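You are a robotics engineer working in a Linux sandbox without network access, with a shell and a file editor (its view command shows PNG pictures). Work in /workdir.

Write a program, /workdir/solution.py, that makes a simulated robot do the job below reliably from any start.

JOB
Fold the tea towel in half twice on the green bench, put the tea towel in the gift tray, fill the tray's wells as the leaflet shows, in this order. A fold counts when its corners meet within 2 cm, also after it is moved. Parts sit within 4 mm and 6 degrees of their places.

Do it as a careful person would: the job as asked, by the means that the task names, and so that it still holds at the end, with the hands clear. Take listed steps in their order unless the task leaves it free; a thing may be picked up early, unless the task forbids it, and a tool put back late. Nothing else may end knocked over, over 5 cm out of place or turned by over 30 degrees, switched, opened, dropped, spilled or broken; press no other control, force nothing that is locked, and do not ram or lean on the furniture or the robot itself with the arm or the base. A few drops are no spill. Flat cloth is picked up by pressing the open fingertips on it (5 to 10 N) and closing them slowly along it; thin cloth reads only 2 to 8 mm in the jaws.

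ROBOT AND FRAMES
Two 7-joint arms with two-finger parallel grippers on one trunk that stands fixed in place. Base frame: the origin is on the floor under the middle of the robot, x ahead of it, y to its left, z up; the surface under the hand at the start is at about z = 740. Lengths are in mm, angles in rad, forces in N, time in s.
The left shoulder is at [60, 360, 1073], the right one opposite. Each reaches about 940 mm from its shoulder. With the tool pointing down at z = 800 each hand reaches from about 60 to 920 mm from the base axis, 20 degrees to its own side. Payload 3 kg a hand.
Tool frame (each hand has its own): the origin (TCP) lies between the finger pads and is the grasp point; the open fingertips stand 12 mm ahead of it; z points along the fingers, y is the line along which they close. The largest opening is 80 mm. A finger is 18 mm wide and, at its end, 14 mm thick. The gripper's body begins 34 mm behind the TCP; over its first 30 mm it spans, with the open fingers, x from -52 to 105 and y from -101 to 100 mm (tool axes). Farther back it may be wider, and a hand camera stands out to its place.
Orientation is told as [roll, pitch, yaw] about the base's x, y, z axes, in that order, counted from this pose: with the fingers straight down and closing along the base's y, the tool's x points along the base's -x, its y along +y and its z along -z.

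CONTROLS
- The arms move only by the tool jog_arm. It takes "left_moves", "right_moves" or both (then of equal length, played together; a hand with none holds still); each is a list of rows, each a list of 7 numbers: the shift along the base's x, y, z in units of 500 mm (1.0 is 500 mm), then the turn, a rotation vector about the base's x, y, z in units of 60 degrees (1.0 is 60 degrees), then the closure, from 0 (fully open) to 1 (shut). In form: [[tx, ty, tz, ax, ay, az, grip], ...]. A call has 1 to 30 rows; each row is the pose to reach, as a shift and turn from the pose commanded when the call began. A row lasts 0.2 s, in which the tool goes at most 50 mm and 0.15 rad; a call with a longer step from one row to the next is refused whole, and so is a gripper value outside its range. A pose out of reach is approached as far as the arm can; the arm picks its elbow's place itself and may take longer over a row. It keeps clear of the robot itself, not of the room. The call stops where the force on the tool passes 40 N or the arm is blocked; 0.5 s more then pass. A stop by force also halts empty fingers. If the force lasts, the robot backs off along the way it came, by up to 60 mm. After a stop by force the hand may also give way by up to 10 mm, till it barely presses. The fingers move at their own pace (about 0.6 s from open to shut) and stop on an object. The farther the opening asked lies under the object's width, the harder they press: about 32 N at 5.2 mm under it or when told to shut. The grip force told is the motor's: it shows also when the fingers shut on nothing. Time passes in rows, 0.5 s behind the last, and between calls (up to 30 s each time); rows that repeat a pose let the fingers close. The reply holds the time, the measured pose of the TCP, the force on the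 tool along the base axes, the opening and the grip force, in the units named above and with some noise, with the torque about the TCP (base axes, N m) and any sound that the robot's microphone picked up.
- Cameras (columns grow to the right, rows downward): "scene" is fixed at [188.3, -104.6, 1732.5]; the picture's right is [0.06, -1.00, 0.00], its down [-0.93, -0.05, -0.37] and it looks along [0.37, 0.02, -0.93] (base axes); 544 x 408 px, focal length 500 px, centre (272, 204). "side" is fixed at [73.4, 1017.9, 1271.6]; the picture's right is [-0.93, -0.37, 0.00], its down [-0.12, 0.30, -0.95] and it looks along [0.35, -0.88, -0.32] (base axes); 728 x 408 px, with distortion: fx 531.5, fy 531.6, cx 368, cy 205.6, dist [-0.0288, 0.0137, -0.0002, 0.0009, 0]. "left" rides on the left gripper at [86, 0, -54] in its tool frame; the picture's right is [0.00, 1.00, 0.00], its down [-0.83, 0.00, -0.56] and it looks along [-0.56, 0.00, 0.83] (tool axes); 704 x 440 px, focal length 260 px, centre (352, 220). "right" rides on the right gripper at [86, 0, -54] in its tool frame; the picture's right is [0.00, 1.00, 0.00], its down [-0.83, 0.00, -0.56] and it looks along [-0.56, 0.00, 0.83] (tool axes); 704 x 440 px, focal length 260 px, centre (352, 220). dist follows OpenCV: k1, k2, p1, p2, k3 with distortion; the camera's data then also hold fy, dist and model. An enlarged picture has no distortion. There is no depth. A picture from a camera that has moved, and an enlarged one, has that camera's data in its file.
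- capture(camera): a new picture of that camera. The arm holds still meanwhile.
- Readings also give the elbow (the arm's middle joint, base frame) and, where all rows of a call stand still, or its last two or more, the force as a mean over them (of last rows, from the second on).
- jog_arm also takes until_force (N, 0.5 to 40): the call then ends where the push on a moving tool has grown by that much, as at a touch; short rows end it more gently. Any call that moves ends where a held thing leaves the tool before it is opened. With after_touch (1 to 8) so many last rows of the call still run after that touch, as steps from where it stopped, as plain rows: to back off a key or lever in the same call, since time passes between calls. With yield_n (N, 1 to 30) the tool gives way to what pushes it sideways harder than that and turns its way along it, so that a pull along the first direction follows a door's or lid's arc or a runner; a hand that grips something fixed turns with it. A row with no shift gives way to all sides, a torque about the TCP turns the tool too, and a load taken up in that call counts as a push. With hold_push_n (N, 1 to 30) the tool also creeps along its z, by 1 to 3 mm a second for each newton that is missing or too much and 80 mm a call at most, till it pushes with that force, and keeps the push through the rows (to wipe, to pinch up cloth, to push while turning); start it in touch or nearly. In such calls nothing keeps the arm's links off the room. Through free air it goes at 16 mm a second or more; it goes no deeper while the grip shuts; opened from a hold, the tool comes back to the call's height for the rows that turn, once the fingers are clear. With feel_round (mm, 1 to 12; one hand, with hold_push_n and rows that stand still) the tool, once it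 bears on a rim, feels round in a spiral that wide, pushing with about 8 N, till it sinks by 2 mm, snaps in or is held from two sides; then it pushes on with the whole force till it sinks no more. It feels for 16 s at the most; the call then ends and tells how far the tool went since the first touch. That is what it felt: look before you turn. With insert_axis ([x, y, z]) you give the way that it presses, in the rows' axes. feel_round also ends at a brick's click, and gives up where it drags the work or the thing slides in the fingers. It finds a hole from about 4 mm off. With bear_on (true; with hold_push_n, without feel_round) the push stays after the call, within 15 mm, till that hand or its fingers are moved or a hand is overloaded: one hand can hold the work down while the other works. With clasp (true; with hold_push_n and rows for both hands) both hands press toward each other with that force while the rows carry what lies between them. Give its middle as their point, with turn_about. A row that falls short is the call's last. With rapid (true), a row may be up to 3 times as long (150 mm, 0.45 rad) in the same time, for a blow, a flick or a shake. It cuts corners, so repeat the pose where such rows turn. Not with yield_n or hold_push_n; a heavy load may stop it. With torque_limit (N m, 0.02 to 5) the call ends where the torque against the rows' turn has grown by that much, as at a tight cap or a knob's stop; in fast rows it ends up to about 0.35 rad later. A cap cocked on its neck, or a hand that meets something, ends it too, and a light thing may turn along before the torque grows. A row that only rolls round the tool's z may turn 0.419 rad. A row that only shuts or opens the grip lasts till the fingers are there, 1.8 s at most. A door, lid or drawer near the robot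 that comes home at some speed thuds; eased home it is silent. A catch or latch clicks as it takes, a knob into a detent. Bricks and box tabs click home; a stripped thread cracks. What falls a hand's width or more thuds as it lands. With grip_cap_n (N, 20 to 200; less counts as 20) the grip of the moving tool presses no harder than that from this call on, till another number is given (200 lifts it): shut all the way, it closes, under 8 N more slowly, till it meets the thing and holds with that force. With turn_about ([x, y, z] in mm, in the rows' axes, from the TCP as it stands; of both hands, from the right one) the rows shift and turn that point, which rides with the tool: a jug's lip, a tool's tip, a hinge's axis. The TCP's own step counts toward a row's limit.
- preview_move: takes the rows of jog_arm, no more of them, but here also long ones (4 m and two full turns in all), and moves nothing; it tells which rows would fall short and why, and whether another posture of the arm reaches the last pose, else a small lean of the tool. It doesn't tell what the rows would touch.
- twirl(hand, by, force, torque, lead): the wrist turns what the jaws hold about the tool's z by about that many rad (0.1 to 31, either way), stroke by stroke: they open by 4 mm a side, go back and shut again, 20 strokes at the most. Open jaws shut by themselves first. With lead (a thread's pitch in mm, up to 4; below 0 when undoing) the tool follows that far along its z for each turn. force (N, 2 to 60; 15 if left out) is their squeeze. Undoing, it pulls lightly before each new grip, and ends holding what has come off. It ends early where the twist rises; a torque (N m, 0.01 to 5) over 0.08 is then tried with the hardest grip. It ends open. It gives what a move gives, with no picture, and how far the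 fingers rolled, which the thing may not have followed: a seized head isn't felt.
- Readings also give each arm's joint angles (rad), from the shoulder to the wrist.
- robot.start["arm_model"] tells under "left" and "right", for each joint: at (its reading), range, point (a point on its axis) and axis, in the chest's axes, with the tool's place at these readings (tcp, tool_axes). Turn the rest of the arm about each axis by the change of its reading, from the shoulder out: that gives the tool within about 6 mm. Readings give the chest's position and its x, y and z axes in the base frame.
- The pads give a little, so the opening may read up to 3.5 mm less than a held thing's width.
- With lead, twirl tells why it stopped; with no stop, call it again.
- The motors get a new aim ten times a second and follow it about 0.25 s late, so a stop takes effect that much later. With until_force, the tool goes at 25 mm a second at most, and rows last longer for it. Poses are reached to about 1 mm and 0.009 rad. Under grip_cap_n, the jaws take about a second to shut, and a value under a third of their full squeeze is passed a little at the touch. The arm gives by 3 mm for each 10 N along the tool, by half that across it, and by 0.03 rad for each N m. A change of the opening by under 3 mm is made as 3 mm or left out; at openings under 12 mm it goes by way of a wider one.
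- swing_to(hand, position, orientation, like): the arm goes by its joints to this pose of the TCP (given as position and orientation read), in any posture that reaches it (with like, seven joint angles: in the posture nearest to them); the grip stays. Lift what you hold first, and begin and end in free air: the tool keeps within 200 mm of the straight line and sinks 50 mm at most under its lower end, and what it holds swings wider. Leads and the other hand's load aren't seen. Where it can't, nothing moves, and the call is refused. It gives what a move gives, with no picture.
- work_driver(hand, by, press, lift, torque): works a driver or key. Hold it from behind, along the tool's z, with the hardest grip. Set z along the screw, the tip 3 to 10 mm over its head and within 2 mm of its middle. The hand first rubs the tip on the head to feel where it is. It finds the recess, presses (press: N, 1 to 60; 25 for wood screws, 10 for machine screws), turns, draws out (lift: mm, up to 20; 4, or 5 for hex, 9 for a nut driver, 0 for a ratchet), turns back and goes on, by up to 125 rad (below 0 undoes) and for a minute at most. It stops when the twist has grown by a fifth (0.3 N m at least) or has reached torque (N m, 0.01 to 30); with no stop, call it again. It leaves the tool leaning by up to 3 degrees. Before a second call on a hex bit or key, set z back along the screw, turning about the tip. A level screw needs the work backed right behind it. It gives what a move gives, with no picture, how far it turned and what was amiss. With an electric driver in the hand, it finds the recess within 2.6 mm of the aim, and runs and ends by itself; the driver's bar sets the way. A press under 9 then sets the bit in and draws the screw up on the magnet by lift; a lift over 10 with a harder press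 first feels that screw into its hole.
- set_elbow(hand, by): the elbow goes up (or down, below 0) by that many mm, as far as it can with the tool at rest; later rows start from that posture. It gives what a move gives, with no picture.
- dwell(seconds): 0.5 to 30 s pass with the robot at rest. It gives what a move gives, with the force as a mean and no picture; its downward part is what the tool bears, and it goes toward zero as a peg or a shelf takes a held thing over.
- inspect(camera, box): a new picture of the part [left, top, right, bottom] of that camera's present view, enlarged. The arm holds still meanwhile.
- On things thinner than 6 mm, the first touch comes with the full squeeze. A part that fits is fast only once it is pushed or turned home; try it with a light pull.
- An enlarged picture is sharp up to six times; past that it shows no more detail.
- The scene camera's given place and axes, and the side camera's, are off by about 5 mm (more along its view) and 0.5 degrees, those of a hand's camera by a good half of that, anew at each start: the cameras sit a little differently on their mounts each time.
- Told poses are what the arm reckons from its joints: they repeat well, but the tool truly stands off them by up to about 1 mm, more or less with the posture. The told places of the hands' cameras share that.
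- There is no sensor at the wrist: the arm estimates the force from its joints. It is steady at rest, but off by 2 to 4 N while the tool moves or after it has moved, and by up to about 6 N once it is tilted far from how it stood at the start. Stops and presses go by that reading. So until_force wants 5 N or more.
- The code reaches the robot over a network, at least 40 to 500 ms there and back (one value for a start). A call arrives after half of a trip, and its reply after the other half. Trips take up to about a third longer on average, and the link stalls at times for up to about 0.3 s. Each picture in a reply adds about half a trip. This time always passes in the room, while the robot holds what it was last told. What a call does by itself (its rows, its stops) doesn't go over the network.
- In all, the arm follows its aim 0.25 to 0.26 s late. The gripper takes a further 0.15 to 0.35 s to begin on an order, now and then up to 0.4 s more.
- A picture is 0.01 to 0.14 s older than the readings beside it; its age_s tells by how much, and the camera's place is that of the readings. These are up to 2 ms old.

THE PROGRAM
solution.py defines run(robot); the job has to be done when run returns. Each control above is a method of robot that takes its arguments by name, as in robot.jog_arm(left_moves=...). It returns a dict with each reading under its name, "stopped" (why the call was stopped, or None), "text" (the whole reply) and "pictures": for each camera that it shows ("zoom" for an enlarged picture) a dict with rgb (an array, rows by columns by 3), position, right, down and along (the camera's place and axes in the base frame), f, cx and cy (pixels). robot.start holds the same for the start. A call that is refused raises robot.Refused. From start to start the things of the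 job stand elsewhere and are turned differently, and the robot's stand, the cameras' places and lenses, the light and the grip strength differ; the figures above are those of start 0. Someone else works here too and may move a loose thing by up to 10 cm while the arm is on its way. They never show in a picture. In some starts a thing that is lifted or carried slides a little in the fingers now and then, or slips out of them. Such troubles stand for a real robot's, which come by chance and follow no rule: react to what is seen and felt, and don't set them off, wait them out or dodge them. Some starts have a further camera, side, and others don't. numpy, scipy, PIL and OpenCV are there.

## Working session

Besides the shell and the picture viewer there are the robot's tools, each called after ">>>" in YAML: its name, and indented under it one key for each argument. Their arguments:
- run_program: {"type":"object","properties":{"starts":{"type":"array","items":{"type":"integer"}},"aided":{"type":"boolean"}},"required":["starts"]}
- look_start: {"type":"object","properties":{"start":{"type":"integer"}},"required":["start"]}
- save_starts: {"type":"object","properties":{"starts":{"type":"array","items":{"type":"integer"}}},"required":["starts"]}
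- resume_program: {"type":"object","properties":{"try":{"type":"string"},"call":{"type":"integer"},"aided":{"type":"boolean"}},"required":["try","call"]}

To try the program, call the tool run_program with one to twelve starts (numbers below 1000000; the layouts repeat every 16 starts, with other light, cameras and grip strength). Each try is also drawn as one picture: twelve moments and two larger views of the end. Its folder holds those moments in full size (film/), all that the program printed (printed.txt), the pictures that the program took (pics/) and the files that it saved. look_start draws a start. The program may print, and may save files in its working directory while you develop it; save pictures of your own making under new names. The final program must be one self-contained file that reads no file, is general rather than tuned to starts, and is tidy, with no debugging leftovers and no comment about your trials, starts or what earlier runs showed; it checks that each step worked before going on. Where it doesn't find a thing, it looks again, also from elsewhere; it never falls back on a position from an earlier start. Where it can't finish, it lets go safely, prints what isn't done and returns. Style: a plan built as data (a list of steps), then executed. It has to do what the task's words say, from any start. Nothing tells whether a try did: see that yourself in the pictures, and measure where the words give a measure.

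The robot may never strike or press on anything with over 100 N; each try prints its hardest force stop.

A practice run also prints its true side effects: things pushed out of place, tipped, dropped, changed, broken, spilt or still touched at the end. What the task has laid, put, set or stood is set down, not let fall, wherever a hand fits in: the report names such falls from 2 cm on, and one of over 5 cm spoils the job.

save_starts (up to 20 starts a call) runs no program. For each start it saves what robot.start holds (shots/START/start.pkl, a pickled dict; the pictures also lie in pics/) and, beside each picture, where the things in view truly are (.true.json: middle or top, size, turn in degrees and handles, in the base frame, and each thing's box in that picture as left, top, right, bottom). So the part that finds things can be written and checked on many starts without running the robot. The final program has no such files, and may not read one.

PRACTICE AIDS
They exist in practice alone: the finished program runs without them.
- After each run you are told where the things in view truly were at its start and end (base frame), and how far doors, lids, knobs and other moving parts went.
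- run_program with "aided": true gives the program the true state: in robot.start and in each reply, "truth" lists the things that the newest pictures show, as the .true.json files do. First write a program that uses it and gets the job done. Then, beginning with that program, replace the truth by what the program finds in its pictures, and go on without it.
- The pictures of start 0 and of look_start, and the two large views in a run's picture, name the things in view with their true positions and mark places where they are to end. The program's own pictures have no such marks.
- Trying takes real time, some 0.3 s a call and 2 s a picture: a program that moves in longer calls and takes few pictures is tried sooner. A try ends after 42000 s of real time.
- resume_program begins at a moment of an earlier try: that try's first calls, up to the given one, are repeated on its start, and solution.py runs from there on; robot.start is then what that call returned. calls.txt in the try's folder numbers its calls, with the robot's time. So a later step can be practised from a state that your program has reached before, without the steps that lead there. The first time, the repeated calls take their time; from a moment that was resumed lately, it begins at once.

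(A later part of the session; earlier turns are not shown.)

View /workdir/v/a.png

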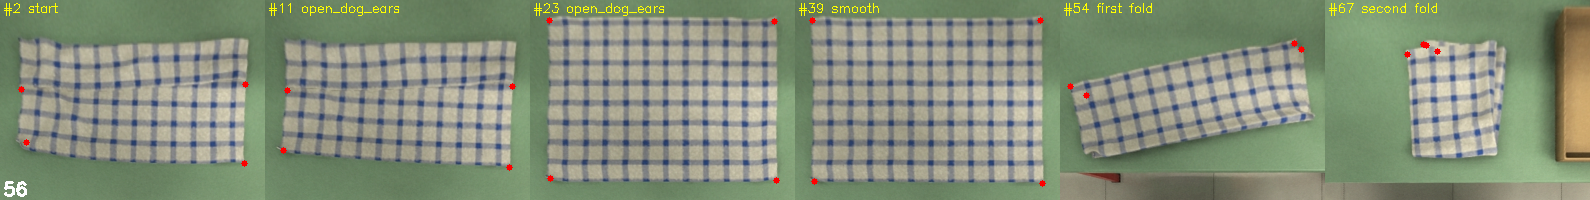

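```bash
cd /workdir && wc -l src/*.py exp/{dbg,common,w1,x3}.py && cat src/a_base.py src/b_see.py
```

```text
  225 src/a_base.py
  141 src/b_see.py
  115 src/c_parts.py
  110 src/d_cloth.py
   56 src/e_cell.py
  452 src/f_job.py
   63 src/g_fold.py
  218 src/h_pack.py
  119 src/i_plan.py
   30 exp/dbg.py
   59 exp/common.py
    9 exp/w1.py
   21 exp/x3.py
 1618 total
"""Fold the tea towel twice, lay it in the gift tray and fill the tray's wells.

Lengths are in mm and angles in rad, in the base frame.  A pose is the vector
[x, y, z, yaw, lean_x, lean_y]: the hand is turned by yaw about the vertical
and its fingers then swing from straight down towards (lean_x, lean_y).
"""
import contextlib
import functools
import itertools
import math
from collections import Counter, namedtuple

import cv2
import numpy as np
from scipy import ndimage, optimize, signal, sparse
from scipy.sparse.csgraph import dijkstra
from scipy.spatial.transform import Rotation

HANDS = ('left', 'right')
SHOULDER = {'left': np.array([60.0, 360.0]), 'right': np.array([60.0, -360.0])}
BENCH = 740.0           # height of the bench top
TOUCH = BENCH + 13      # height of the TCP with the fingertips on the bench
REACH = 765.0           # from the shoulder, fingers straight down on the bench
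WRIST_TRAVEL = 2.65     # to either side of its middle
FINGERS_DOWN = np.diag([-1.0, 1.0, -1.0])


class Trouble(Exception):
    """A step did not have the effect that it should have."""


# ---------------------------------------------------------------- geometry

def vec(*values):
    return np.array(values, float)


def norm(v):
    return float(np.linalg.norm(v))


def unit(v):
    return np.asarray(v, float) / max(norm(v), 1e-9)


def heading(angle):
    return vec(math.cos(angle), math.sin(angle))


def angle_of(v):
    return math.atan2(v[1], v[0])


def across(v):
    return vec(-v[1], v[0])


def nearest_turn(angle, to, period=2 * math.pi):
    return angle + period * round((to - angle) / period)


def pose(xy, z, yaw=0.0, lean=(0.0, 0.0)):
    return vec(xy[0], xy[1], z, yaw, lean[0], lean[1])


def shifted(p, dx=0.0, dy=0.0, dz=0.0):
    return p + vec(dx, dy, dz, 0, 0, 0)


def at_height(p, z):
    return shifted(p, dz=z - p[2])


def tool_axes(p):
    turn = Rotation.from_rotvec([p[5], -p[4], 0]) * Rotation.from_rotvec([0, 0, p[3]])
    return turn.as_matrix() @ FINGERS_DOWN


def read_axes(orientation):
    return Rotation.from_euler('xyz', orientation).as_matrix() @ FINGERS_DOWN


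def reach_limits(z):
    """How near to and far from its shoulder a hand gets at this height, fingers straight down."""
    return (np.interp(z, [760, 830, 980, 1100], [250, 325, 325, 200]),
            np.interp(z, [900, 1100, 1250, 1350], [REACH, 735, 665, 595]))


def within_reach(hand, p):
    out = p[:2] - SHOULDER[hand]
    nearest, farthest = reach_limits(p[2])
    return nearest - 25 < norm(out) - 170 * p[4:] @ unit(out) < farthest + 5


def airborne(hand, xy, z, yaw=0.0, lean=(0.0, 0.0)):
    """A pose that leans further outwards or inwards as far as the arm needs to get there."""
    out = np.asarray(xy, float) - SHOULDER[hand]
    wrist = norm(out) - 200 * unit(out) @ lean
    more = np.clip((wrist - np.clip(wrist, *reach_limits(z))) / 200, -0.5, 0.7)
    most = np.interp(norm(out), [290, 560, 800], [0.05, 0.42, 1.2]) + max(0.0, z - 770) / 600
    return pose(xy, z, yaw, lean + unit(out) * min(more, most - unit(out) @ lean))


def raised(hand, p, z):
    return airborne(hand, p[:2], z, p[3], p[4:])


def easy_yaw(hand, xy):
    """The yaw that has the wrist in the middle of its travel."""
    return angle_of(np.asarray(xy)[:2] - SHOULDER[hand]) + (-0.785 if hand == 'left' else 0.785)


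# ---------------------------------------------------------------- the robot

def rows_for(change, step):
    """How many rows a change of pose takes."""
    return math.ceil(max(norm(change[:3]) / step, (abs(change[3]) + norm(change[4:])) / 0.14, 1) - 1e-6)


class Arms:
    """Moves the hands along poses and keeps their latest readings."""

    def __init__(self, robot):
        self.robot = robot
        self.reading = dict(robot.start)
        self.aim = {hand: pose((0, 0), 0) for hand in HANDS}
        self.aim = {hand: self.measured(hand) for hand in HANDS}
        self.opening = {hand: 80.0 if self.width(hand) > 40 else 0.0 for hand in HANDS}

    def width(self, hand):
        return float(self.reading[hand + '_width'])

    def holds(self, hand):
        return self.opening[hand] == 0 and self.width(hand) > 0.6

    def force(self, hand):
        return np.array(self.reading[hand + '_ft_force'], float)

    def measured(self, hand):
        axes = read_axes(self.reading[hand + '_orientation'])
        lean = unit(axes[:2, 2]) * math.acos(min(1.0, -axes[2, 2]))
        rest = Rotation.from_rotvec([-lean[1], lean[0], 0]).as_matrix() @ axes
        yaw = nearest_turn(angle_of(-rest[:2, 0]), self.aim[hand][3])
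        return vec(*self.reading[hand + '_position'], yaw, *lean)

    def jog(self, steps, **options):
        """One call: steps maps a hand to its rows, each a pose and an opening."""
        moves = {}
        for hand, rows in steps.items():
            start = self.aim[hand]
            back = tool_axes(start).T
            moves[hand + '_moves'] = [
                [*map(float, (p[:3] - start[:3]) / 500),
                 *map(float, Rotation.from_matrix(tool_axes(p) @ back).as_rotvec() / (math.pi / 3)),
                 float(np.clip(1 - opening / 80, 0, 1))]
                for p, opening in rows]
        reply = self.robot.jog_arm(**moves, **options)
        self.reading.update(reply)
        cut_short = reply['stopped'] or 'hold_push_n' in options or 'out of reach' in reply['text']
        for hand, rows in steps.items():
            self.aim[hand], self.opening[hand] = rows[-1][0].copy(), rows[-1][1]
            here = self.measured(hand)
            if 'hold_push_n' in options:
                self.aim[hand] = shifted(here, dz=-0.3 * max(0.0, self.force(hand)[2]))
            elif cut_short or norm(here[:3] - self.aim[hand][:3]) > 8:
                self.aim[hand] = here
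        return reply['stopped']

    def move(self, step=45.0, rest=0, opening=None, options=None, **ways):
        """Takes each named hand through its poses, together; tells what stopped them."""
        ways = {hand: [self.aim[hand], *np.atleast_2d(way)] for hand, way in ways.items()}
        rows = {hand: [] for hand in ways}
        for leg in range(1, len(next(iter(ways.values())))):
            spans = [way[leg] - way[leg - 1] for way in ways.values()]
            count = max(rows_for(span, step) for span in spans)
            for hand, span in zip(ways, spans):
                rows[hand] += [ways[hand][leg - 1] + span * (i + 1) / count for i in range(count)]
        for hand in rows:
            width = self.opening[hand] if opening is None else opening
            rows[hand] = [(p, width) for p in rows[hand] + rows[hand][-1:] * rest]
        while any(rows.values()):
            count = min(30, *(self.rows_in_one_call(hand, rows[hand]) for hand in rows))
            stopped = self.jog({hand: rows[hand][:count] for hand in rows}, **(options or {}))
            if stopped:
                return stopped
            rows = {hand: rows[hand][count:] for hand in rows}
            if any(left and rows_for(left[0][0] - self.aim[hand], 49) > 1 for hand, left in rows.items()):
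                return 'out of reach'
        return None

    def rows_in_one_call(self, hand, rows):
        turned = [abs(p[3] - self.aim[hand][3]) > 2.6 for p, _ in rows]
        return turned.index(True) if any(turned) else len(rows)

    def go(self, within=12.0, **how):
        """A move that has to arrive."""
        stopped = self.move(**how)
        for hand in HANDS:
            if hand in how:
                miss = norm(self.measured(hand)[:3] - np.atleast_2d(how[hand])[-1][:3])
                if miss > within:
                    raise Trouble(f'the {hand} hand stayed {miss:.0f} mm short: {stopped}')

    def rise(self, by, *hands):
        self.move(**{hand: raised(hand, self.aim[hand], self.aim[hand][2] + by) for hand in hands})

    def swing(self, hand, target):
        """Goes by the joints to a pose in free air, into the posture with the elbow straight up."""
        orientation = Rotation.from_matrix(tool_axes(target) @ FINGERS_DOWN).as_euler('xyz')
        mirror, bearing = -1 if hand == 'left' else 1, angle_of(target[:2] - SHOULDER[hand])
        with contextlib.suppress(self.robot.Refused):
            self.reading.update(self.robot.swing_to(
                hand=hand, position=target[:3].tolist(), orientation=orientation.tolist(),
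                like=[mirror * bearing, -0.2, 0, 2.2, 0, 1.1, float(mirror * (bearing - target[3]))]))
            self.aim[hand] = target.copy()
            self.aim[hand] = self.measured(hand)

    def untwist(self, *hands):
        """Brings back elbows that have wandered round to the side; the hands have to be in free air."""
        for hand in hands:
            if abs(self.reading[hand + '_joint angles'][2]) > 0.6:
                self.swing(hand, self.aim[hand])

    def set_jaws(self, opening, *hands, **options):
        self.jog({hand: [(self.aim[hand], opening)] for hand in hands}, **options)


# ---------------------------------------------------------------- pictures

class Picture:
    """A hand camera's picture, with colours measured against the bench's green."""

    def __init__(self, data, opening=80.0, cast=None, mount=np.zeros(6)):
        self.told = np.array([data[key] for key in ('position', 'right', 'down', 'along')], float)
        self.remount(mount)
        self.f, self.centre = float(data['f']), vec(data['cx'], data['cy'])
        self.rgb = np.asarray(data['rgb'])[..., :3]
        red, green, blue = np.log(cv2.GaussianBlur(self.rgb.astype(np.float32), (0, 0), 0.7) + 5).T
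        self.colours = np.stack([(red + green + blue) / 3, green - (red + blue) / 2, blue - red]).T.copy()
        bench = (np.abs(self.colours[..., 1] - 0.21) < 0.08) & (np.abs(self.colours[..., 2] + 0.05) < 0.25)
        if cast is None or bench.mean() > 0.15:
            cast = np.median(self.colours[bench], axis=0) - vec(0, 0.21, 0) if bench.any() else vec(4.6, 0, 0)
        self.cast = cast
        self.colours -= cast.astype(np.float32)
        rows, columns = np.indices(self.rgb.shape[:2])
        side, low = np.abs(columns - self.centre[0]) / self.f, (rows - self.centre[1]) / self.f
        fingers = (low > 0.27) & (side > opening / 200 - 0.04) & (side < opening / 200 + 0.8 * low)
        self.clear = (~fingers & (low < 0.78)).astype(np.float32)

    def remount(self, mount):
        """Corrects the camera's told place by a shift and a turn in its own axes."""
        self.position = self.told[0] + mount[:3] @ self.told[1:]
        self.axes = Rotation.from_rotvec(mount[3:]).as_matrix() @ self.told[1:]

    def pixels(self, points):
        seen = (np.asarray(points, float) - self.position) @ self.axes.T
        return self.centre + self.f * seen[..., :2] / np.maximum(seen[..., 2:], 1e-3)

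    def on_level(self, pixels, z):
        rays = (np.asarray(pixels, float) - self.centre) / self.f @ self.axes[:2] + self.axes[2]
        return (self.position + rays * (z - self.position[2]) / rays[..., 2:])[..., :2]

    def sample(self, xy, z):
        """Lightness, greenness, blueness and visibility at a 2-d array of places."""
        points = np.concatenate([xy, np.broadcast_to(z, xy.shape[:-1])[..., None]], axis=-1)
        at = np.clip(self.pixels(points) - 0.5, -9999, 9999).astype(np.float32)
        colours = cv2.remap(self.colours, at, None, cv2.INTER_LINEAR)
        return (*colours.transpose(2, 0, 1), cv2.remap(self.clear, at, None, cv2.INTER_LINEAR) > 0.99)


class TopView:
    """A picture redrawn as seen from straight above, on one level."""

    def __init__(self, picture, low, high, z=BENCH + 2, step=2.0):
        self.low, self.step = np.asarray(low, float), step
        self.xy = np.stack(np.meshgrid(np.arange(low[0], high[0], step),
                                       np.arange(low[1], high[1], step), indexing='ij'), axis=-1)
        self.light, self.green, self.blue, self.seen = picture.sample(self.xy, z)

    def disc(self, radius):
        size = 2 * max(1, round(radius / self.step)) + 1
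        return cv2.getStructuringElement(cv2.MORPH_ELLIPSE, (size, size))

    def grow(self, mask, by):
        change = cv2.dilate if by > 0 else cv2.erode
        return change(mask.astype(np.uint8), self.disc(abs(by))) > 0

    def at(self, layer, xy):
        index = np.round((np.asarray(xy) - self.low) / self.step).astype(int)
        index = np.clip(index, 0, np.array(layer.shape) - 1)
        return layer[index[..., 0], index[..., 1]]

    def highest(self, layer, radius):
        return cv2.dilate(layer, self.disc(radius))

    def easiest_track(self, toil, start, end):
        """The places along the way from start to end over which the least toil adds up."""
        index = np.arange(toil.size).reshape(toil.shape)
        places = self.xy.reshape(-1, 2)
        here = np.repeat(index[:-1, 1:-1].ravel(), 4)
        there = here + np.resize([1, toil.shape[1] - 1, toil.shape[1], toil.shape[1] + 1], len(here))
        costs = np.linalg.norm(places[here] - places[there], axis=1) * (toil.flat[here] + toil.flat[there])
        _, onwards = dijkstra(sparse.csr_matrix((costs, (here, there)), shape=(toil.size, toil.size)),
                              directed=False, indices=self.at(index, end), return_predecessors=True)
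        track = [self.at(index, start)]
        while onwards[track[-1]] >= 0:
            track.append(onwards[track[-1]])
        return np.array([start, *ndimage.gaussian_filter1d(places[track], 2, axis=0)[1:-1], end])

    def bench(self):
        return self.seen & (np.abs(self.green - 0.21) < 0.09) & (np.abs(self.blue) < 0.2)

    def circles(self, radius):
        """How much of a circle's edge shows around each place: 1 for all the way round."""
        edges = sum((ndimage.sobel(layer, 0) + 1j * ndimage.sobel(layer, 1)) ** 2
                    for layer in (self.light, 2 * self.green, self.blue)) / (8 * self.step) ** 2
        edges *= self.seen / (np.abs(edges) + 0.02 ** 2)
        steps = np.arange(-round(radius / self.step) - 3, round(radius / self.step) + 4) * self.step
        offsets = steps[:, None] + 1j * steps
        ring = np.exp(-((np.abs(offsets) - radius) / self.step) ** 2)
        return signal.fftconvolve(edges, ring / ring.sum() * np.exp(-2j * np.angle(offsets)), 'same').real

    def share(self, mask, radius):
        """The part of a disc around each place that the mask covers."""
        disc = self.disc(radius).astype(np.float32)
        return cv2.filter2D(mask.astype(np.float32), -1, disc / disc.sum())

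    def towel(self):
        """The largest patch that is not green and is crossed by blue stripes."""
        plain = self.seen & (self.green < 0.105) & (self.blue > -0.4)
        white = ndimage.minimum_filter(np.where(plain, self.blue, 9), round(30 / self.step))
        stripes = plain & (self.blue > 0.06) & (self.blue > white + 0.14) & (white < 0.08)
        stripes = self.grow(self.grow(stripes, -1), 1)
        woven = self.grow(self.grow(stripes, 32), -8)
        patches, count = ndimage.label(self.grow(self.grow(plain & woven, -2), 2))
        if not count:
            return patches > 0
        best = np.argmax(ndimage.sum(stripes, patches, range(1, count + 1))) + 1
        return ndimage.binary_fill_holes(self.grow(self.grow(patches == best, 4), -4))


def find_bench(pictures):
    """The x of the bench's near edge and the y of its left and right edges."""
    views = [TopView(p, (100, -1000), (1000, 1000), BENCH, 4.0) for p in pictures]
    patches, count = ndimage.label(views[0].grow(np.any([v.bench() for v in views], axis=0), -4))
    if not count:
        raise Trouble('the green bench is not in view')
    top = patches == np.argmax(np.bincount(patches.ravel())[1:]) + 1
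    x, y = views[0].xy[:, 0, 0], views[0].xy[0, :, 1]
    near = np.median(x[top.argmax(axis=0)][top.any(axis=0)]) + 8
    front = top[(x > near + 20) & (x < near + 250)]
    return near, np.median(y[::-1][front[:, ::-1].argmax(axis=1)]) - 4, np.median(y[front.argmax(axis=1)]) + 2


def find_mount(sightings, z):
    """The camera's correction that makes all sightings (picture, pixel) of each mark agree."""
    def misfit(mount):
        gaps = [mount / np.repeat([8.0, 0.015], 3)]
        for mark in sightings:
            for picture, _ in mark:
                picture.remount(mount)
            places = np.array([picture.on_level(pixel, z) for picture, pixel in mark])
            gaps.append((places - places.mean(axis=0)).ravel())
        return np.concatenate(gaps)

    return optimize.least_squares(misfit, np.zeros(6), x_scale=np.repeat([1, 0.002], 3), loss='soft_l1').x
```

```bash
cd /workdir && cat src/d_cloth.py src/e_cell.py
```

```text
# ---------------------------------------------------------------- the towel's outline

LONG, SHORT = 450.0, 320.0      # the towel's sides
TWO_SHEETS = 1.65               # the least that a pleat reads in the jaws
CHECK = 39.0                    # from stripe to stripe


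class Outline:
    """The towel's silhouette on the bench."""

    def __init__(self, view):
        self.view, self.mask = view, np.pad(view.towel()[1:-1, 1:-1], 1)
        self.points = view.xy[self.mask]
        if len(self.points) * view.step ** 2 < 1200:
            raise Trouble('the towel is not in view')
        self.area = len(self.points) * view.step ** 2
        self.depth = ndimage.distance_transform_edt(self.mask) * view.step
        self.middle = self.points.mean(axis=0)

    def thickest(self):
        score = self.depth[self.mask] - 0.3 * np.linalg.norm(self.points - self.middle, axis=1)
        return self.points[np.argmax(score)]

    def tip(self, outwards, around=None, within=90.0):
        """The sharp point that reaches farthest outwards, and the way into the cloth from it."""
        angle = 2 * math.pi * self.view.share(self.mask, 40)
        rim = self.mask & (self.depth < 1.5 * self.view.step)
        if around is not None:
            rim &= np.linalg.norm(self.view.xy - around, axis=-1) < within
        if rim.sum() < 10:
            raise Trouble('no corner of the towel is where it should lie')
        score = self.view.xy[rim] @ outwards - 70 * np.maximum(angle[rim], 1.2) - 25 * angle[rim]
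        tip = self.view.xy[rim][np.argmax(score)]
        close = self.points[np.linalg.norm(self.points - tip, axis=1) < 70]
        return tip, unit(close.mean(axis=0) - tip)

    def fill(self, tip, radius=45.0):
        """The angle that the cloth takes up around a tip."""
        close = np.linalg.norm(self.points - tip, axis=1) < radius
        return 2 * close.sum() * self.view.step ** 2 / radius ** 2

    def cross_section(self, spot, direction):
        """The middle and half the width of the cloth along a line through spot."""
        steps = np.arange(70.0)
        runs = [np.argmin(np.append(self.view.at(self.mask, spot + side * steps[:, None] * direction), False))
                for side in (1, -1)]
        return spot + direction * np.clip((runs[0] - runs[1]) / 2, -15, 15), sum(runs) / 2

    def edges(self, spot, direction, band=30.0):
        """The two places where a band through spot leaves the cloth, the one ahead last."""
        steps = np.arange(-LONG, LONG, 0.5)
        lines = spot + np.linspace(-band / 2, band / 2, 15)[:, None, None] * across(direction)
        inside = self.view.at(self.mask, lines + steps[:, None] * direction)
        if not inside.any(axis=1).all():
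            raise Trouble('the towel does not lie as expected')
        return (spot + steps[inside.argmax(axis=1)].mean() * direction,
                spot + steps[::-1][inside[:, ::-1].argmax(axis=1)].mean() * direction)

    def weave(self, spot, radius=50.0):
        """The direction of the stripes around a spot, up to a quarter turn."""
        offsets = self.view.xy - spot
        weights = np.exp(-2 * (offsets ** 2).sum(axis=-1) / radius ** 2) * (self.depth > 4)
        close = weights > 0.02
        if close.sum() < 50:
            raise Trouble('the towel does not lie as expected')
        blue = weights[close] * (self.view.blue[close] - np.average(self.view.blue[close], weights=weights[close]))
        angles = np.arange(90) * math.pi / 90
        waves = np.exp(2j * math.pi / CHECK * offsets[close] @ [np.cos(angles), np.sin(angles)])
        return angles[np.argmax(np.abs(blue @ waves).reshape(2, 45).sum(axis=0))]

    def box(self):
        """Middle, long axis (pointing left), length and width of the box around it."""
        middle, (a, b), degrees = cv2.minAreaRect(self.points.astype(np.float32))
        angle = math.radians(degrees) + (0 if a >= b else math.pi / 2)
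        return vec(*middle), heading(nearest_turn(angle, math.pi / 2, math.pi)), max(a, b), min(a, b)

    def corner(self, outwards, around=None):
        """The middle of what reaches farthest outwards, be it sharp or blunt."""
        points = self.points if around is None else self.points[np.linalg.norm(self.points - around, axis=1) < 80]
        if len(points) < 50:
            raise Trouble('no corner of the towel is where it should lie')
        return points[points @ outwards > (points @ outwards).max() - 3].mean(axis=0)

    def bisectors(self):
        """Out through the near right, near left, far left and far right corner."""
        axis = self.box()[1]
        return [unit(a * axis + b * across(axis)) for a, b in ((-1, 1), (1, 1), (1, -1), (-1, -1))]

    def corners(self):
        return np.array([self.corner(outwards) for outwards in self.bisectors()])

    def bluntness(self, corner):
        """Below zero for a corner that lies open, above it for one that is turned up or under."""
        return self.fill(corner, 30) - 2.22

    def lies_flat(self):
        """Whether it lies across the bench with its full sides and diagonals and with square corners."""
        corners = self.corners()
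        sides = np.linalg.norm(corners - np.roll(corners, -1, axis=0), axis=1)
        diagonals = np.linalg.norm(corners[:2] - corners[2:], axis=1)
        return (self.area > 0.99 * LONG * SHORT and abs(self.box()[1][0]) < 0.3
                and np.abs(sides - (LONG, SHORT, LONG, SHORT) - 2).max() < 11.5
                and diagonals.mean() > math.hypot(LONG, SHORT) - 6.5
                and max(map(self.bluntness, corners)) < 0)

    def whole(self):
        """Whether the picture goes on all round the towel."""
        return (self.view.grow(self.mask, 6) & ~self.view.seen).sum() * self.view.step ** 2 < 300


# ---------------------------------------------------------------- the job

WORK_DEPTH = 428.0      # from the bench's near edge; the leaflet stands behind
OUTWARDS = {'left': vec(0, 1), 'right': vec(0, -1)}


class Cell:
    """The robot at its bench: what is known of the place, and how to look at it."""

    def __init__(self, robot):
        self.robot, self.arms = robot, Arms(robot)
        self.cast = {hand: None for hand in HANDS}
        self.mount = {hand: np.zeros(6) for hand in HANDS}
        self.near = self.left_edge = self.right_edge = None

    def picture(self, hand):
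        data = self.robot.capture(camera=hand)['pictures'][hand]
        picture = Picture(data, self.arms.width(hand), self.cast[hand], self.mount[hand])
        self.cast[hand] = picture.cast
        return picture

    def rest_pose(self, hand):
        return pose((380, 660) if hand == 'left' else (420, -330), 1080)

    def viewpoint(self, hand, xy, height, yaw=0.0, ahead=0.3):
        """A pose with the camera at this height over the bench and xy well in view."""
        at = np.asarray(xy) + (86 - ahead * height) * heading(yaw)
        return airborne(hand, at, BENCH + height - 54, yaw)

    def travel(self, opening=None, **targets):
        """Takes the hands up, over and down to their poses."""
        ways = {}
        for hand, target in targets.items():
            here = self.arms.aim[hand]
            z = max(min(here[2], 1000), min(target[2], 1000), BENCH + 100)
            ways[hand] = [raised(hand, here, max(z, here[2])), raised(hand, target, max(z, target[2])),
                          shifted(target, dz=12 * (target[2] < z)), target]
        self.arms.go(rest=1, opening=opening, **ways)

    def rest(self, *hands):
        """Takes empty hands out of the way."""
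        for hand in hands:
            try:
                self.travel(opening=80, **{hand: self.rest_pose(hand)})
            except Trouble:
                self.arms.swing(hand, self.rest_pose(hand))
            self.arms.untwist(hand)

    def survey(self):
        self.arms.go(left=pose((370, 450), 1150, 0, (-0.12, 0)),
                     right=pose((370, -170), 1150, 0, (-0.12, 0)), opening=80, rest=1)
        pictures = [self.picture(hand) for hand in HANDS]
        self.near, self.left_edge, self.right_edge = find_bench(pictures)
        return pictures
```

```bash
cd /workdir && sed -n 1,260p src/f_job.py
```

```text
# Where to pinch, the line along which the fingers close, their opening, the way in which
# the cloth leads from there to the other hand, and whether the fingertips stand on it.
Pinch = namedtuple('Pinch', 'spot closing opening lead on_cloth', defaults=[True])


class Pair(namedtuple('Pair', 'middle angle span lean')):
    """Both hands on a line that runs from the right to the left one, cameras outwards, leaning apart."""

    @classmethod
    def through(cls, right, left, lean, ahead=0.0):
        line = left - right
        return cls((right + left) / 2 - ahead * across(unit(line)), angle_of(line), norm(line), lean)

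    @property
    def ahead(self):
        return -across(heading(self.angle))

    def poses(self, high, ahead=0.0, tip=0.0):
        """The hands this high over the bench, shifted and with the fingers tipped across their line."""
        poses = {}
        for hand, side in zip(HANDS, (1, -1)):
            out = side * heading(self.angle)
            poses[hand] = airborne(hand, self.middle + ahead * self.ahead + out * self.span / 2, TOUCH + high,
                                   self.angle - (math.pi if hand == 'left' else 0),
                                   tip * self.ahead - self.lean * out)
        return poses


class Towel:
    """Looking at the towel and handling it; it is always laid by drawing it along as it comes down."""

    def __init__(self, cell, tray):
        self.cell, self.arms = cell, cell.arms
        near_hem = max(cell.near + np.interp(cell.near, [330, 430], [45, 35]), 305)
        self.hems = {-1: near_hem, 1: near_hem + SHORT}
        reach = SHOULDER['right'][1] + math.sqrt(REACH ** 2 - (self.hems[1] - 40 - SHOULDER['right'][0]) ** 2)
        self.tray_side = tray.corners()[:, 1].max()
        self.right_y = min(max(reach - 20, self.tray_side + 65), cell.left_edge - 530)
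        self.middle = vec(near_hem + SHORT / 2, self.right_y + LONG / 2)
        self.gathered = {}

    # -- looking

    def outline(self, hand, step=1.5):
        cell = self.cell
        return Outline(TopView(cell.picture(hand), (cell.near - 20, cell.right_edge),
                               (cell.near + WORK_DEPTH, cell.left_edge + 20), step=step))

    def overview(self, xy, height=420.0):
        """The outline from above, by the right hand's camera unless that hand holds the towel."""
        cell = self.cell
        if self.arms.holds('right'):
            cell.travel(left=cell.viewpoint('left', xy, height, ahead=0.45))
            return self.outline('left')
        cell.travel(opening=80, left=cell.rest_pose('left'),
                    right=cell.viewpoint('right', (xy[0], min(xy[1], self.right_y + 130)), height, ahead=0.5))
        self.arms.untwist(*HANDS)
        return self.outline('right')

    def find(self):
        """Looks from one place after another until the whole towel shows."""
        outlines = []
        for shift in (0, 0), (-60, -330), (90, 0), (90, -330):
            with contextlib.suppress(Trouble):
                outlines.append(self.overview(self.middle + shift))
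                if outlines[-1].whole():
                    break
        if not outlines:
            raise Trouble('the towel is nowhere to be seen')
        return max(outlines, key=lambda outline: outline.area)

    def close_look(self, places, yaws):
        cell = self.cell
        cell.travel(**{hand: cell.viewpoint(hand, xy, 200, yaws[hand]) for hand, xy in places.items()})
        return {hand: self.outline(hand) for hand in places}

    # -- the fingers on the cloth

    def stance(self, hand, pinch, turn=0.0):
        """The pose for a pinch, leaning only about the line along which the fingers close."""
        out = pinch.spot - SHOULDER[hand]
        side = across(pinch.closing) * math.copysign(1, across(pinch.closing) @ out)
        lean = min(0.55, max(0.0, norm(out) - REACH) / 170 / max(0.2, side @ unit(out)))
        easy = easy_yaw(hand, pinch.spot)
        if lean > 0.22:
            yaw = nearest_turn(angle_of(-side), easy)
        else:
            yaw = nearest_turn(angle_of(side), easy - np.clip(turn / 2, -0.85, 0.85), math.pi)
        return pose(pinch.spot, TOUCH + 5 + 7 * lean, yaw, side * lean)

    def press(self, strokes, push=7.0, settle=4):
        """With the fingertips pressed down, takes each hand through its shifts and openings."""
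        rows = {}
        for hand, stroke in strokes.items():
            start = self.arms.aim[hand]
            rows[hand] = [(start, self.arms.opening[hand])] * settle
            rows[hand] += [(shifted(start, *shift), opening) for shift, opening in stroke]
        return self.arms.jog(rows, hold_push_n=push)

    def pleat(self, hands, sink, rows=5, settle=4):
        """Sinks onto the cloth and closes the fingers along it, so that it rises between them."""
        self.gathered.update({hand: self.arms.opening[hand] for hand in hands})
        self.arms.move(step=4, **{hand: shifted(self.arms.aim[hand], dz=-sink) for hand in hands})
        if self.press({hand: [(vec(0, 0), self.gathered[hand] * part) for part in np.linspace(1, 0, rows + 1)[1:]]
                       for hand in hands}, 9.0, settle):
            self.arms.set_jaws(0, *hands)

    def unpleat(self, slides):
        """Presses the pleats down and strokes them open while the hands slide so far; then rises."""
        aims = self.arms.aim
        self.arms.move(step=4, **{hand: at_height(aims[hand], TOUCH + 1 + 12 * norm(aims[hand][4:])) for hand in slides})
        self.press({hand: [(slide * part, self.gathered[hand] * part) for part in np.linspace(0.2, 1, 5)]
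                    for hand, slide in slides.items()}, 8.0)
        self.arms.rise(50, *slides)

    def take_hold(self, hands, sink, settle=4):
        """Pleats the cloth and tries the hold with a small lift; an empty hand tries again, wider."""
        arms, stances = self.arms, dict(self.arms.aim)
        for attempt in range(3):
            if attempt:
                arms.opening.update({hand: min(80.0, self.gathered[hand] + 10) for hand in hands})
                arms.move(step=5, rest=1, **{hand: stances[hand] for hand in hands})
            self.pleat(hands, sink, settle=settle)
            arms.move(step=8, rest=2, **{hand: at_height(arms.aim[hand], TOUCH + 22) for hand in hands})
            hands = [hand for hand in hands if arms.width(hand) < TWO_SHEETS]
            if not hands:
                return
        raise Trouble('the towel does not come between the fingers')

    def pinch(self, pinches, rise=0.0):
        """Pinches the cloth up; tells for each hand the yaw that has it leading inwards."""
        stances, yaws = {}, {}
        for hand, pinch in pinches.items():
            turn = nearest_turn(angle_of(-OUTWARDS[hand]) - angle_of(pinch.lead), 0)
            stances[hand] = shifted(self.stance(hand, pinch, turn), dz=rise if pinch.on_cloth else 0)
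            easy = easy_yaw(hand, self.middle + OUTWARDS[hand] * LONG / 2)
            yaws[hand] = np.clip(stances[hand][3] + turn, easy - WRIST_TRAVEL + 0.5, easy + WRIST_TRAVEL - 0.5)
            self.arms.opening[hand] = pinch.opening
        self.cell.travel(**stances)
        pressed = [hand for hand, pinch in pinches.items() if pinch.on_cloth]
        if pressed:
            self.take_hold(pressed, 4, settle=4 + round(rise / 3))
        for hand in pinches.keys() - pressed:
            self.arms.move(step=2, **{hand: shifted(stances[hand], dz=-3.7)})
            self.arms.set_jaws(0, hand)
            self.gathered[hand] = 45.0
        if not all(TWO_SHEETS < self.arms.width(hand) < 20 for hand in pinches):
            raise Trouble('the towel is not between the fingers')
        return yaws

    def check_hold(self, *hands):
        for hand in hands:
            if not self.arms.holds(hand):
                raise Trouble(f'the towel has slipped out of the {hand} hand')

    def let_go(self, *hands):
        """Opens just above the bench and rises."""
        arms = self.arms
        hands = [hand for hand in hands if arms.opening[hand] < 80]
        if hands:
            arms.move(**{hand: at_height(arms.aim[hand], max(arms.aim[hand][2], TOUCH + 7)) for hand in hands})
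            arms.set_jaws(80, *hands)
            arms.rise(50, *hands)

    # -- carrying it by its tips

    def lift(self, starts):
        rises = {}
        for hand, start in starts.items():
            here = self.arms.aim[hand]
            rises[hand] = airborne(hand, here[:2], (here[2] + start[2]) / 2, here[3])
        self.arms.go(step=40, rest=2, within=25, **{hand: [rises[hand], starts[hand]] for hand in starts})
        self.check_hold(*starts)

    def path(self, hand, end, way, length, drag):
        """The poses that lay hanging cloth of this length behind the hand."""
        profile = [(length + drag, length + 15), (length, length - 30), (length / 2, length / 2 - 18),
                   (35, 24), (0, 10)]
        return [airborne(hand, end[:2] - way * back, TOUCH + high, end[3]) for back, high in profile]

    def lay(self, hand, end, way, length, drag):
        """Lifts the towel clear and lays it, moving along way, until the hand is at end."""
        path = self.path(hand, end, way, length, drag)
        self.lift({hand: path[0]})
        self.arms.untwist(hand)
        self.arms.go(step=30, **{hand: path[1:]})
        self.check_hold(hand)

    def stretch_and_lay(self, yaws, way, inset, longest):
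        """Pulls the hanging towel taut between the hands and lays it across the bench; tells their span."""
        arms = self.arms
        span = np.clip(norm(arms.aim['left'][:2] - arms.aim['right'][:2]) - 15, 300, longest - 15)
        end, drag = vec(self.hems[way], self.right_y) + inset, min(50, 72 - inset[0])
        ends = {'right': pose(end, 0, yaws['right']), 'left': pose(end + (0, span), 0, yaws['left'])}
        self.lift({hand: self.path(hand, end, vec(way, 0), SHORT - 20, drag)[0] for hand, end in ends.items()})
        arms.move(step=10, options={'until_force': 5.5}, left=shifted(arms.aim['left'], dy=longest - span))
        self.check_hold(*HANDS)
        taut = arms.aim['left'][1] - arms.aim['right'][1]
        ends['left'][1] = ends['right'][1] + 0.96 * taut
        arms.go(step=30, within=20,
                **{hand: self.path(hand, end, vec(way, 0), SHORT - 20, drag) for hand, end in ends.items()})
        self.check_hold(*HANDS)
        return taut

    def put_down(self):
        """Lays whatever the hands still hold on the free part of the bench and lets go."""
        arms = self.arms
        held = [hand for hand in HANDS if arms.holds(hand) and arms.aim[hand][2] > TOUCH + 130]
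        self.let_go(*(hand for hand in HANDS if not arms.holds(hand) or arms.aim[hand][2] < TOUCH + 30))
        if len(held) == 2:
            middle = (arms.aim['left'][:2] + arms.aim['right'][:2]) / 2
            ends = {hand: arms.aim[hand][:2] - middle + (self.middle[0], max(middle[1], self.right_y + 130))
                    for hand in HANDS}
            arms.move(step=30, **{hand: [airborne(hand, ends[hand], z, arms.aim[hand][3])
                                         for z in (max(arms.aim[hand][2], 1000), TOUCH + 22)] for hand in HANDS})
        elif held:
            hand = held[0]
            self.cell.rest(HANDS[hand == 'left'])
            end = pose(self.middle + OUTWARDS[hand] * 160, 0, arms.aim[hand][3])
            start = airborne(hand, self.middle - OUTWARDS[hand] * 60, TOUCH + 420, end[3])
            arms.move(step=30, **{hand: [airborne(hand, arms.aim[hand][:2], start[2], end[3]), start,
                                         airborne(hand, end[:2], TOUCH + 20, end[3])]})
        if any(arms.holds(hand) and arms.aim[hand][2] > TOUCH + 45 for hand in HANDS):
            arms.move(step=30, **{hand: airborne(hand, arms.aim[hand][:2], TOUCH + 40, arms.aim[hand][3])
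                                  for hand in HANDS if arms.holds(hand)})
        self.let_go(*HANDS)

    # -- carrying it by a line across it

    def follow(self, *stations, **how):
        self.arms.go(**{hand: [station[hand] for station in stations] for hand in HANDS}, **how)

    def come_down(self, pair, opening):
        """From apart to where the hands all but touch the cloth."""
        wide = pair._replace(angle=max(pair.angle, 0.9), span=max(pair.span, 220))
        self.cell.travel(opening=opening, **wide.poses(200))
        self.follow(pair.poses(100), pair.poses(20), pair.poses(8), rest=1)

    def part(self, pair, ahead=0.0):
        """The hands open, rise and go apart."""
        self.arms.opening.update(left=80.0, right=80.0)
        ends = pair._replace(span=max(pair.span, 330), lean=0).poses(250, ahead)
        self.arms.move(**ends)
        for hand in HANDS:
            if norm(self.arms.aim[hand][:3] - ends[hand][:3]) > 40:
                self.arms.swing(hand, ends[hand])

    def drape(self, start, end, length, back=1):
        """Lifts the pleats, lays what hangs from them ahead (or behind: back = -1) and tips them over."""
        def station(high, ahead, tip=0.0):
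            return end.poses(high, back * ahead, back * tip)

        self.follow(start.poses(length + 20), station(length + 20, length + 50), step=35, rest=3, within=25)
        self.check_hold(*HANDS)
        self.follow(station(length - 30, length), station(length / 2 - 18, length / 2),
                    station(37, 50, 0.4), station(17, 0, 0.4), step=30)
        self.check_hold(*HANDS)
        self.arms.set_jaws(40, *HANDS)
```

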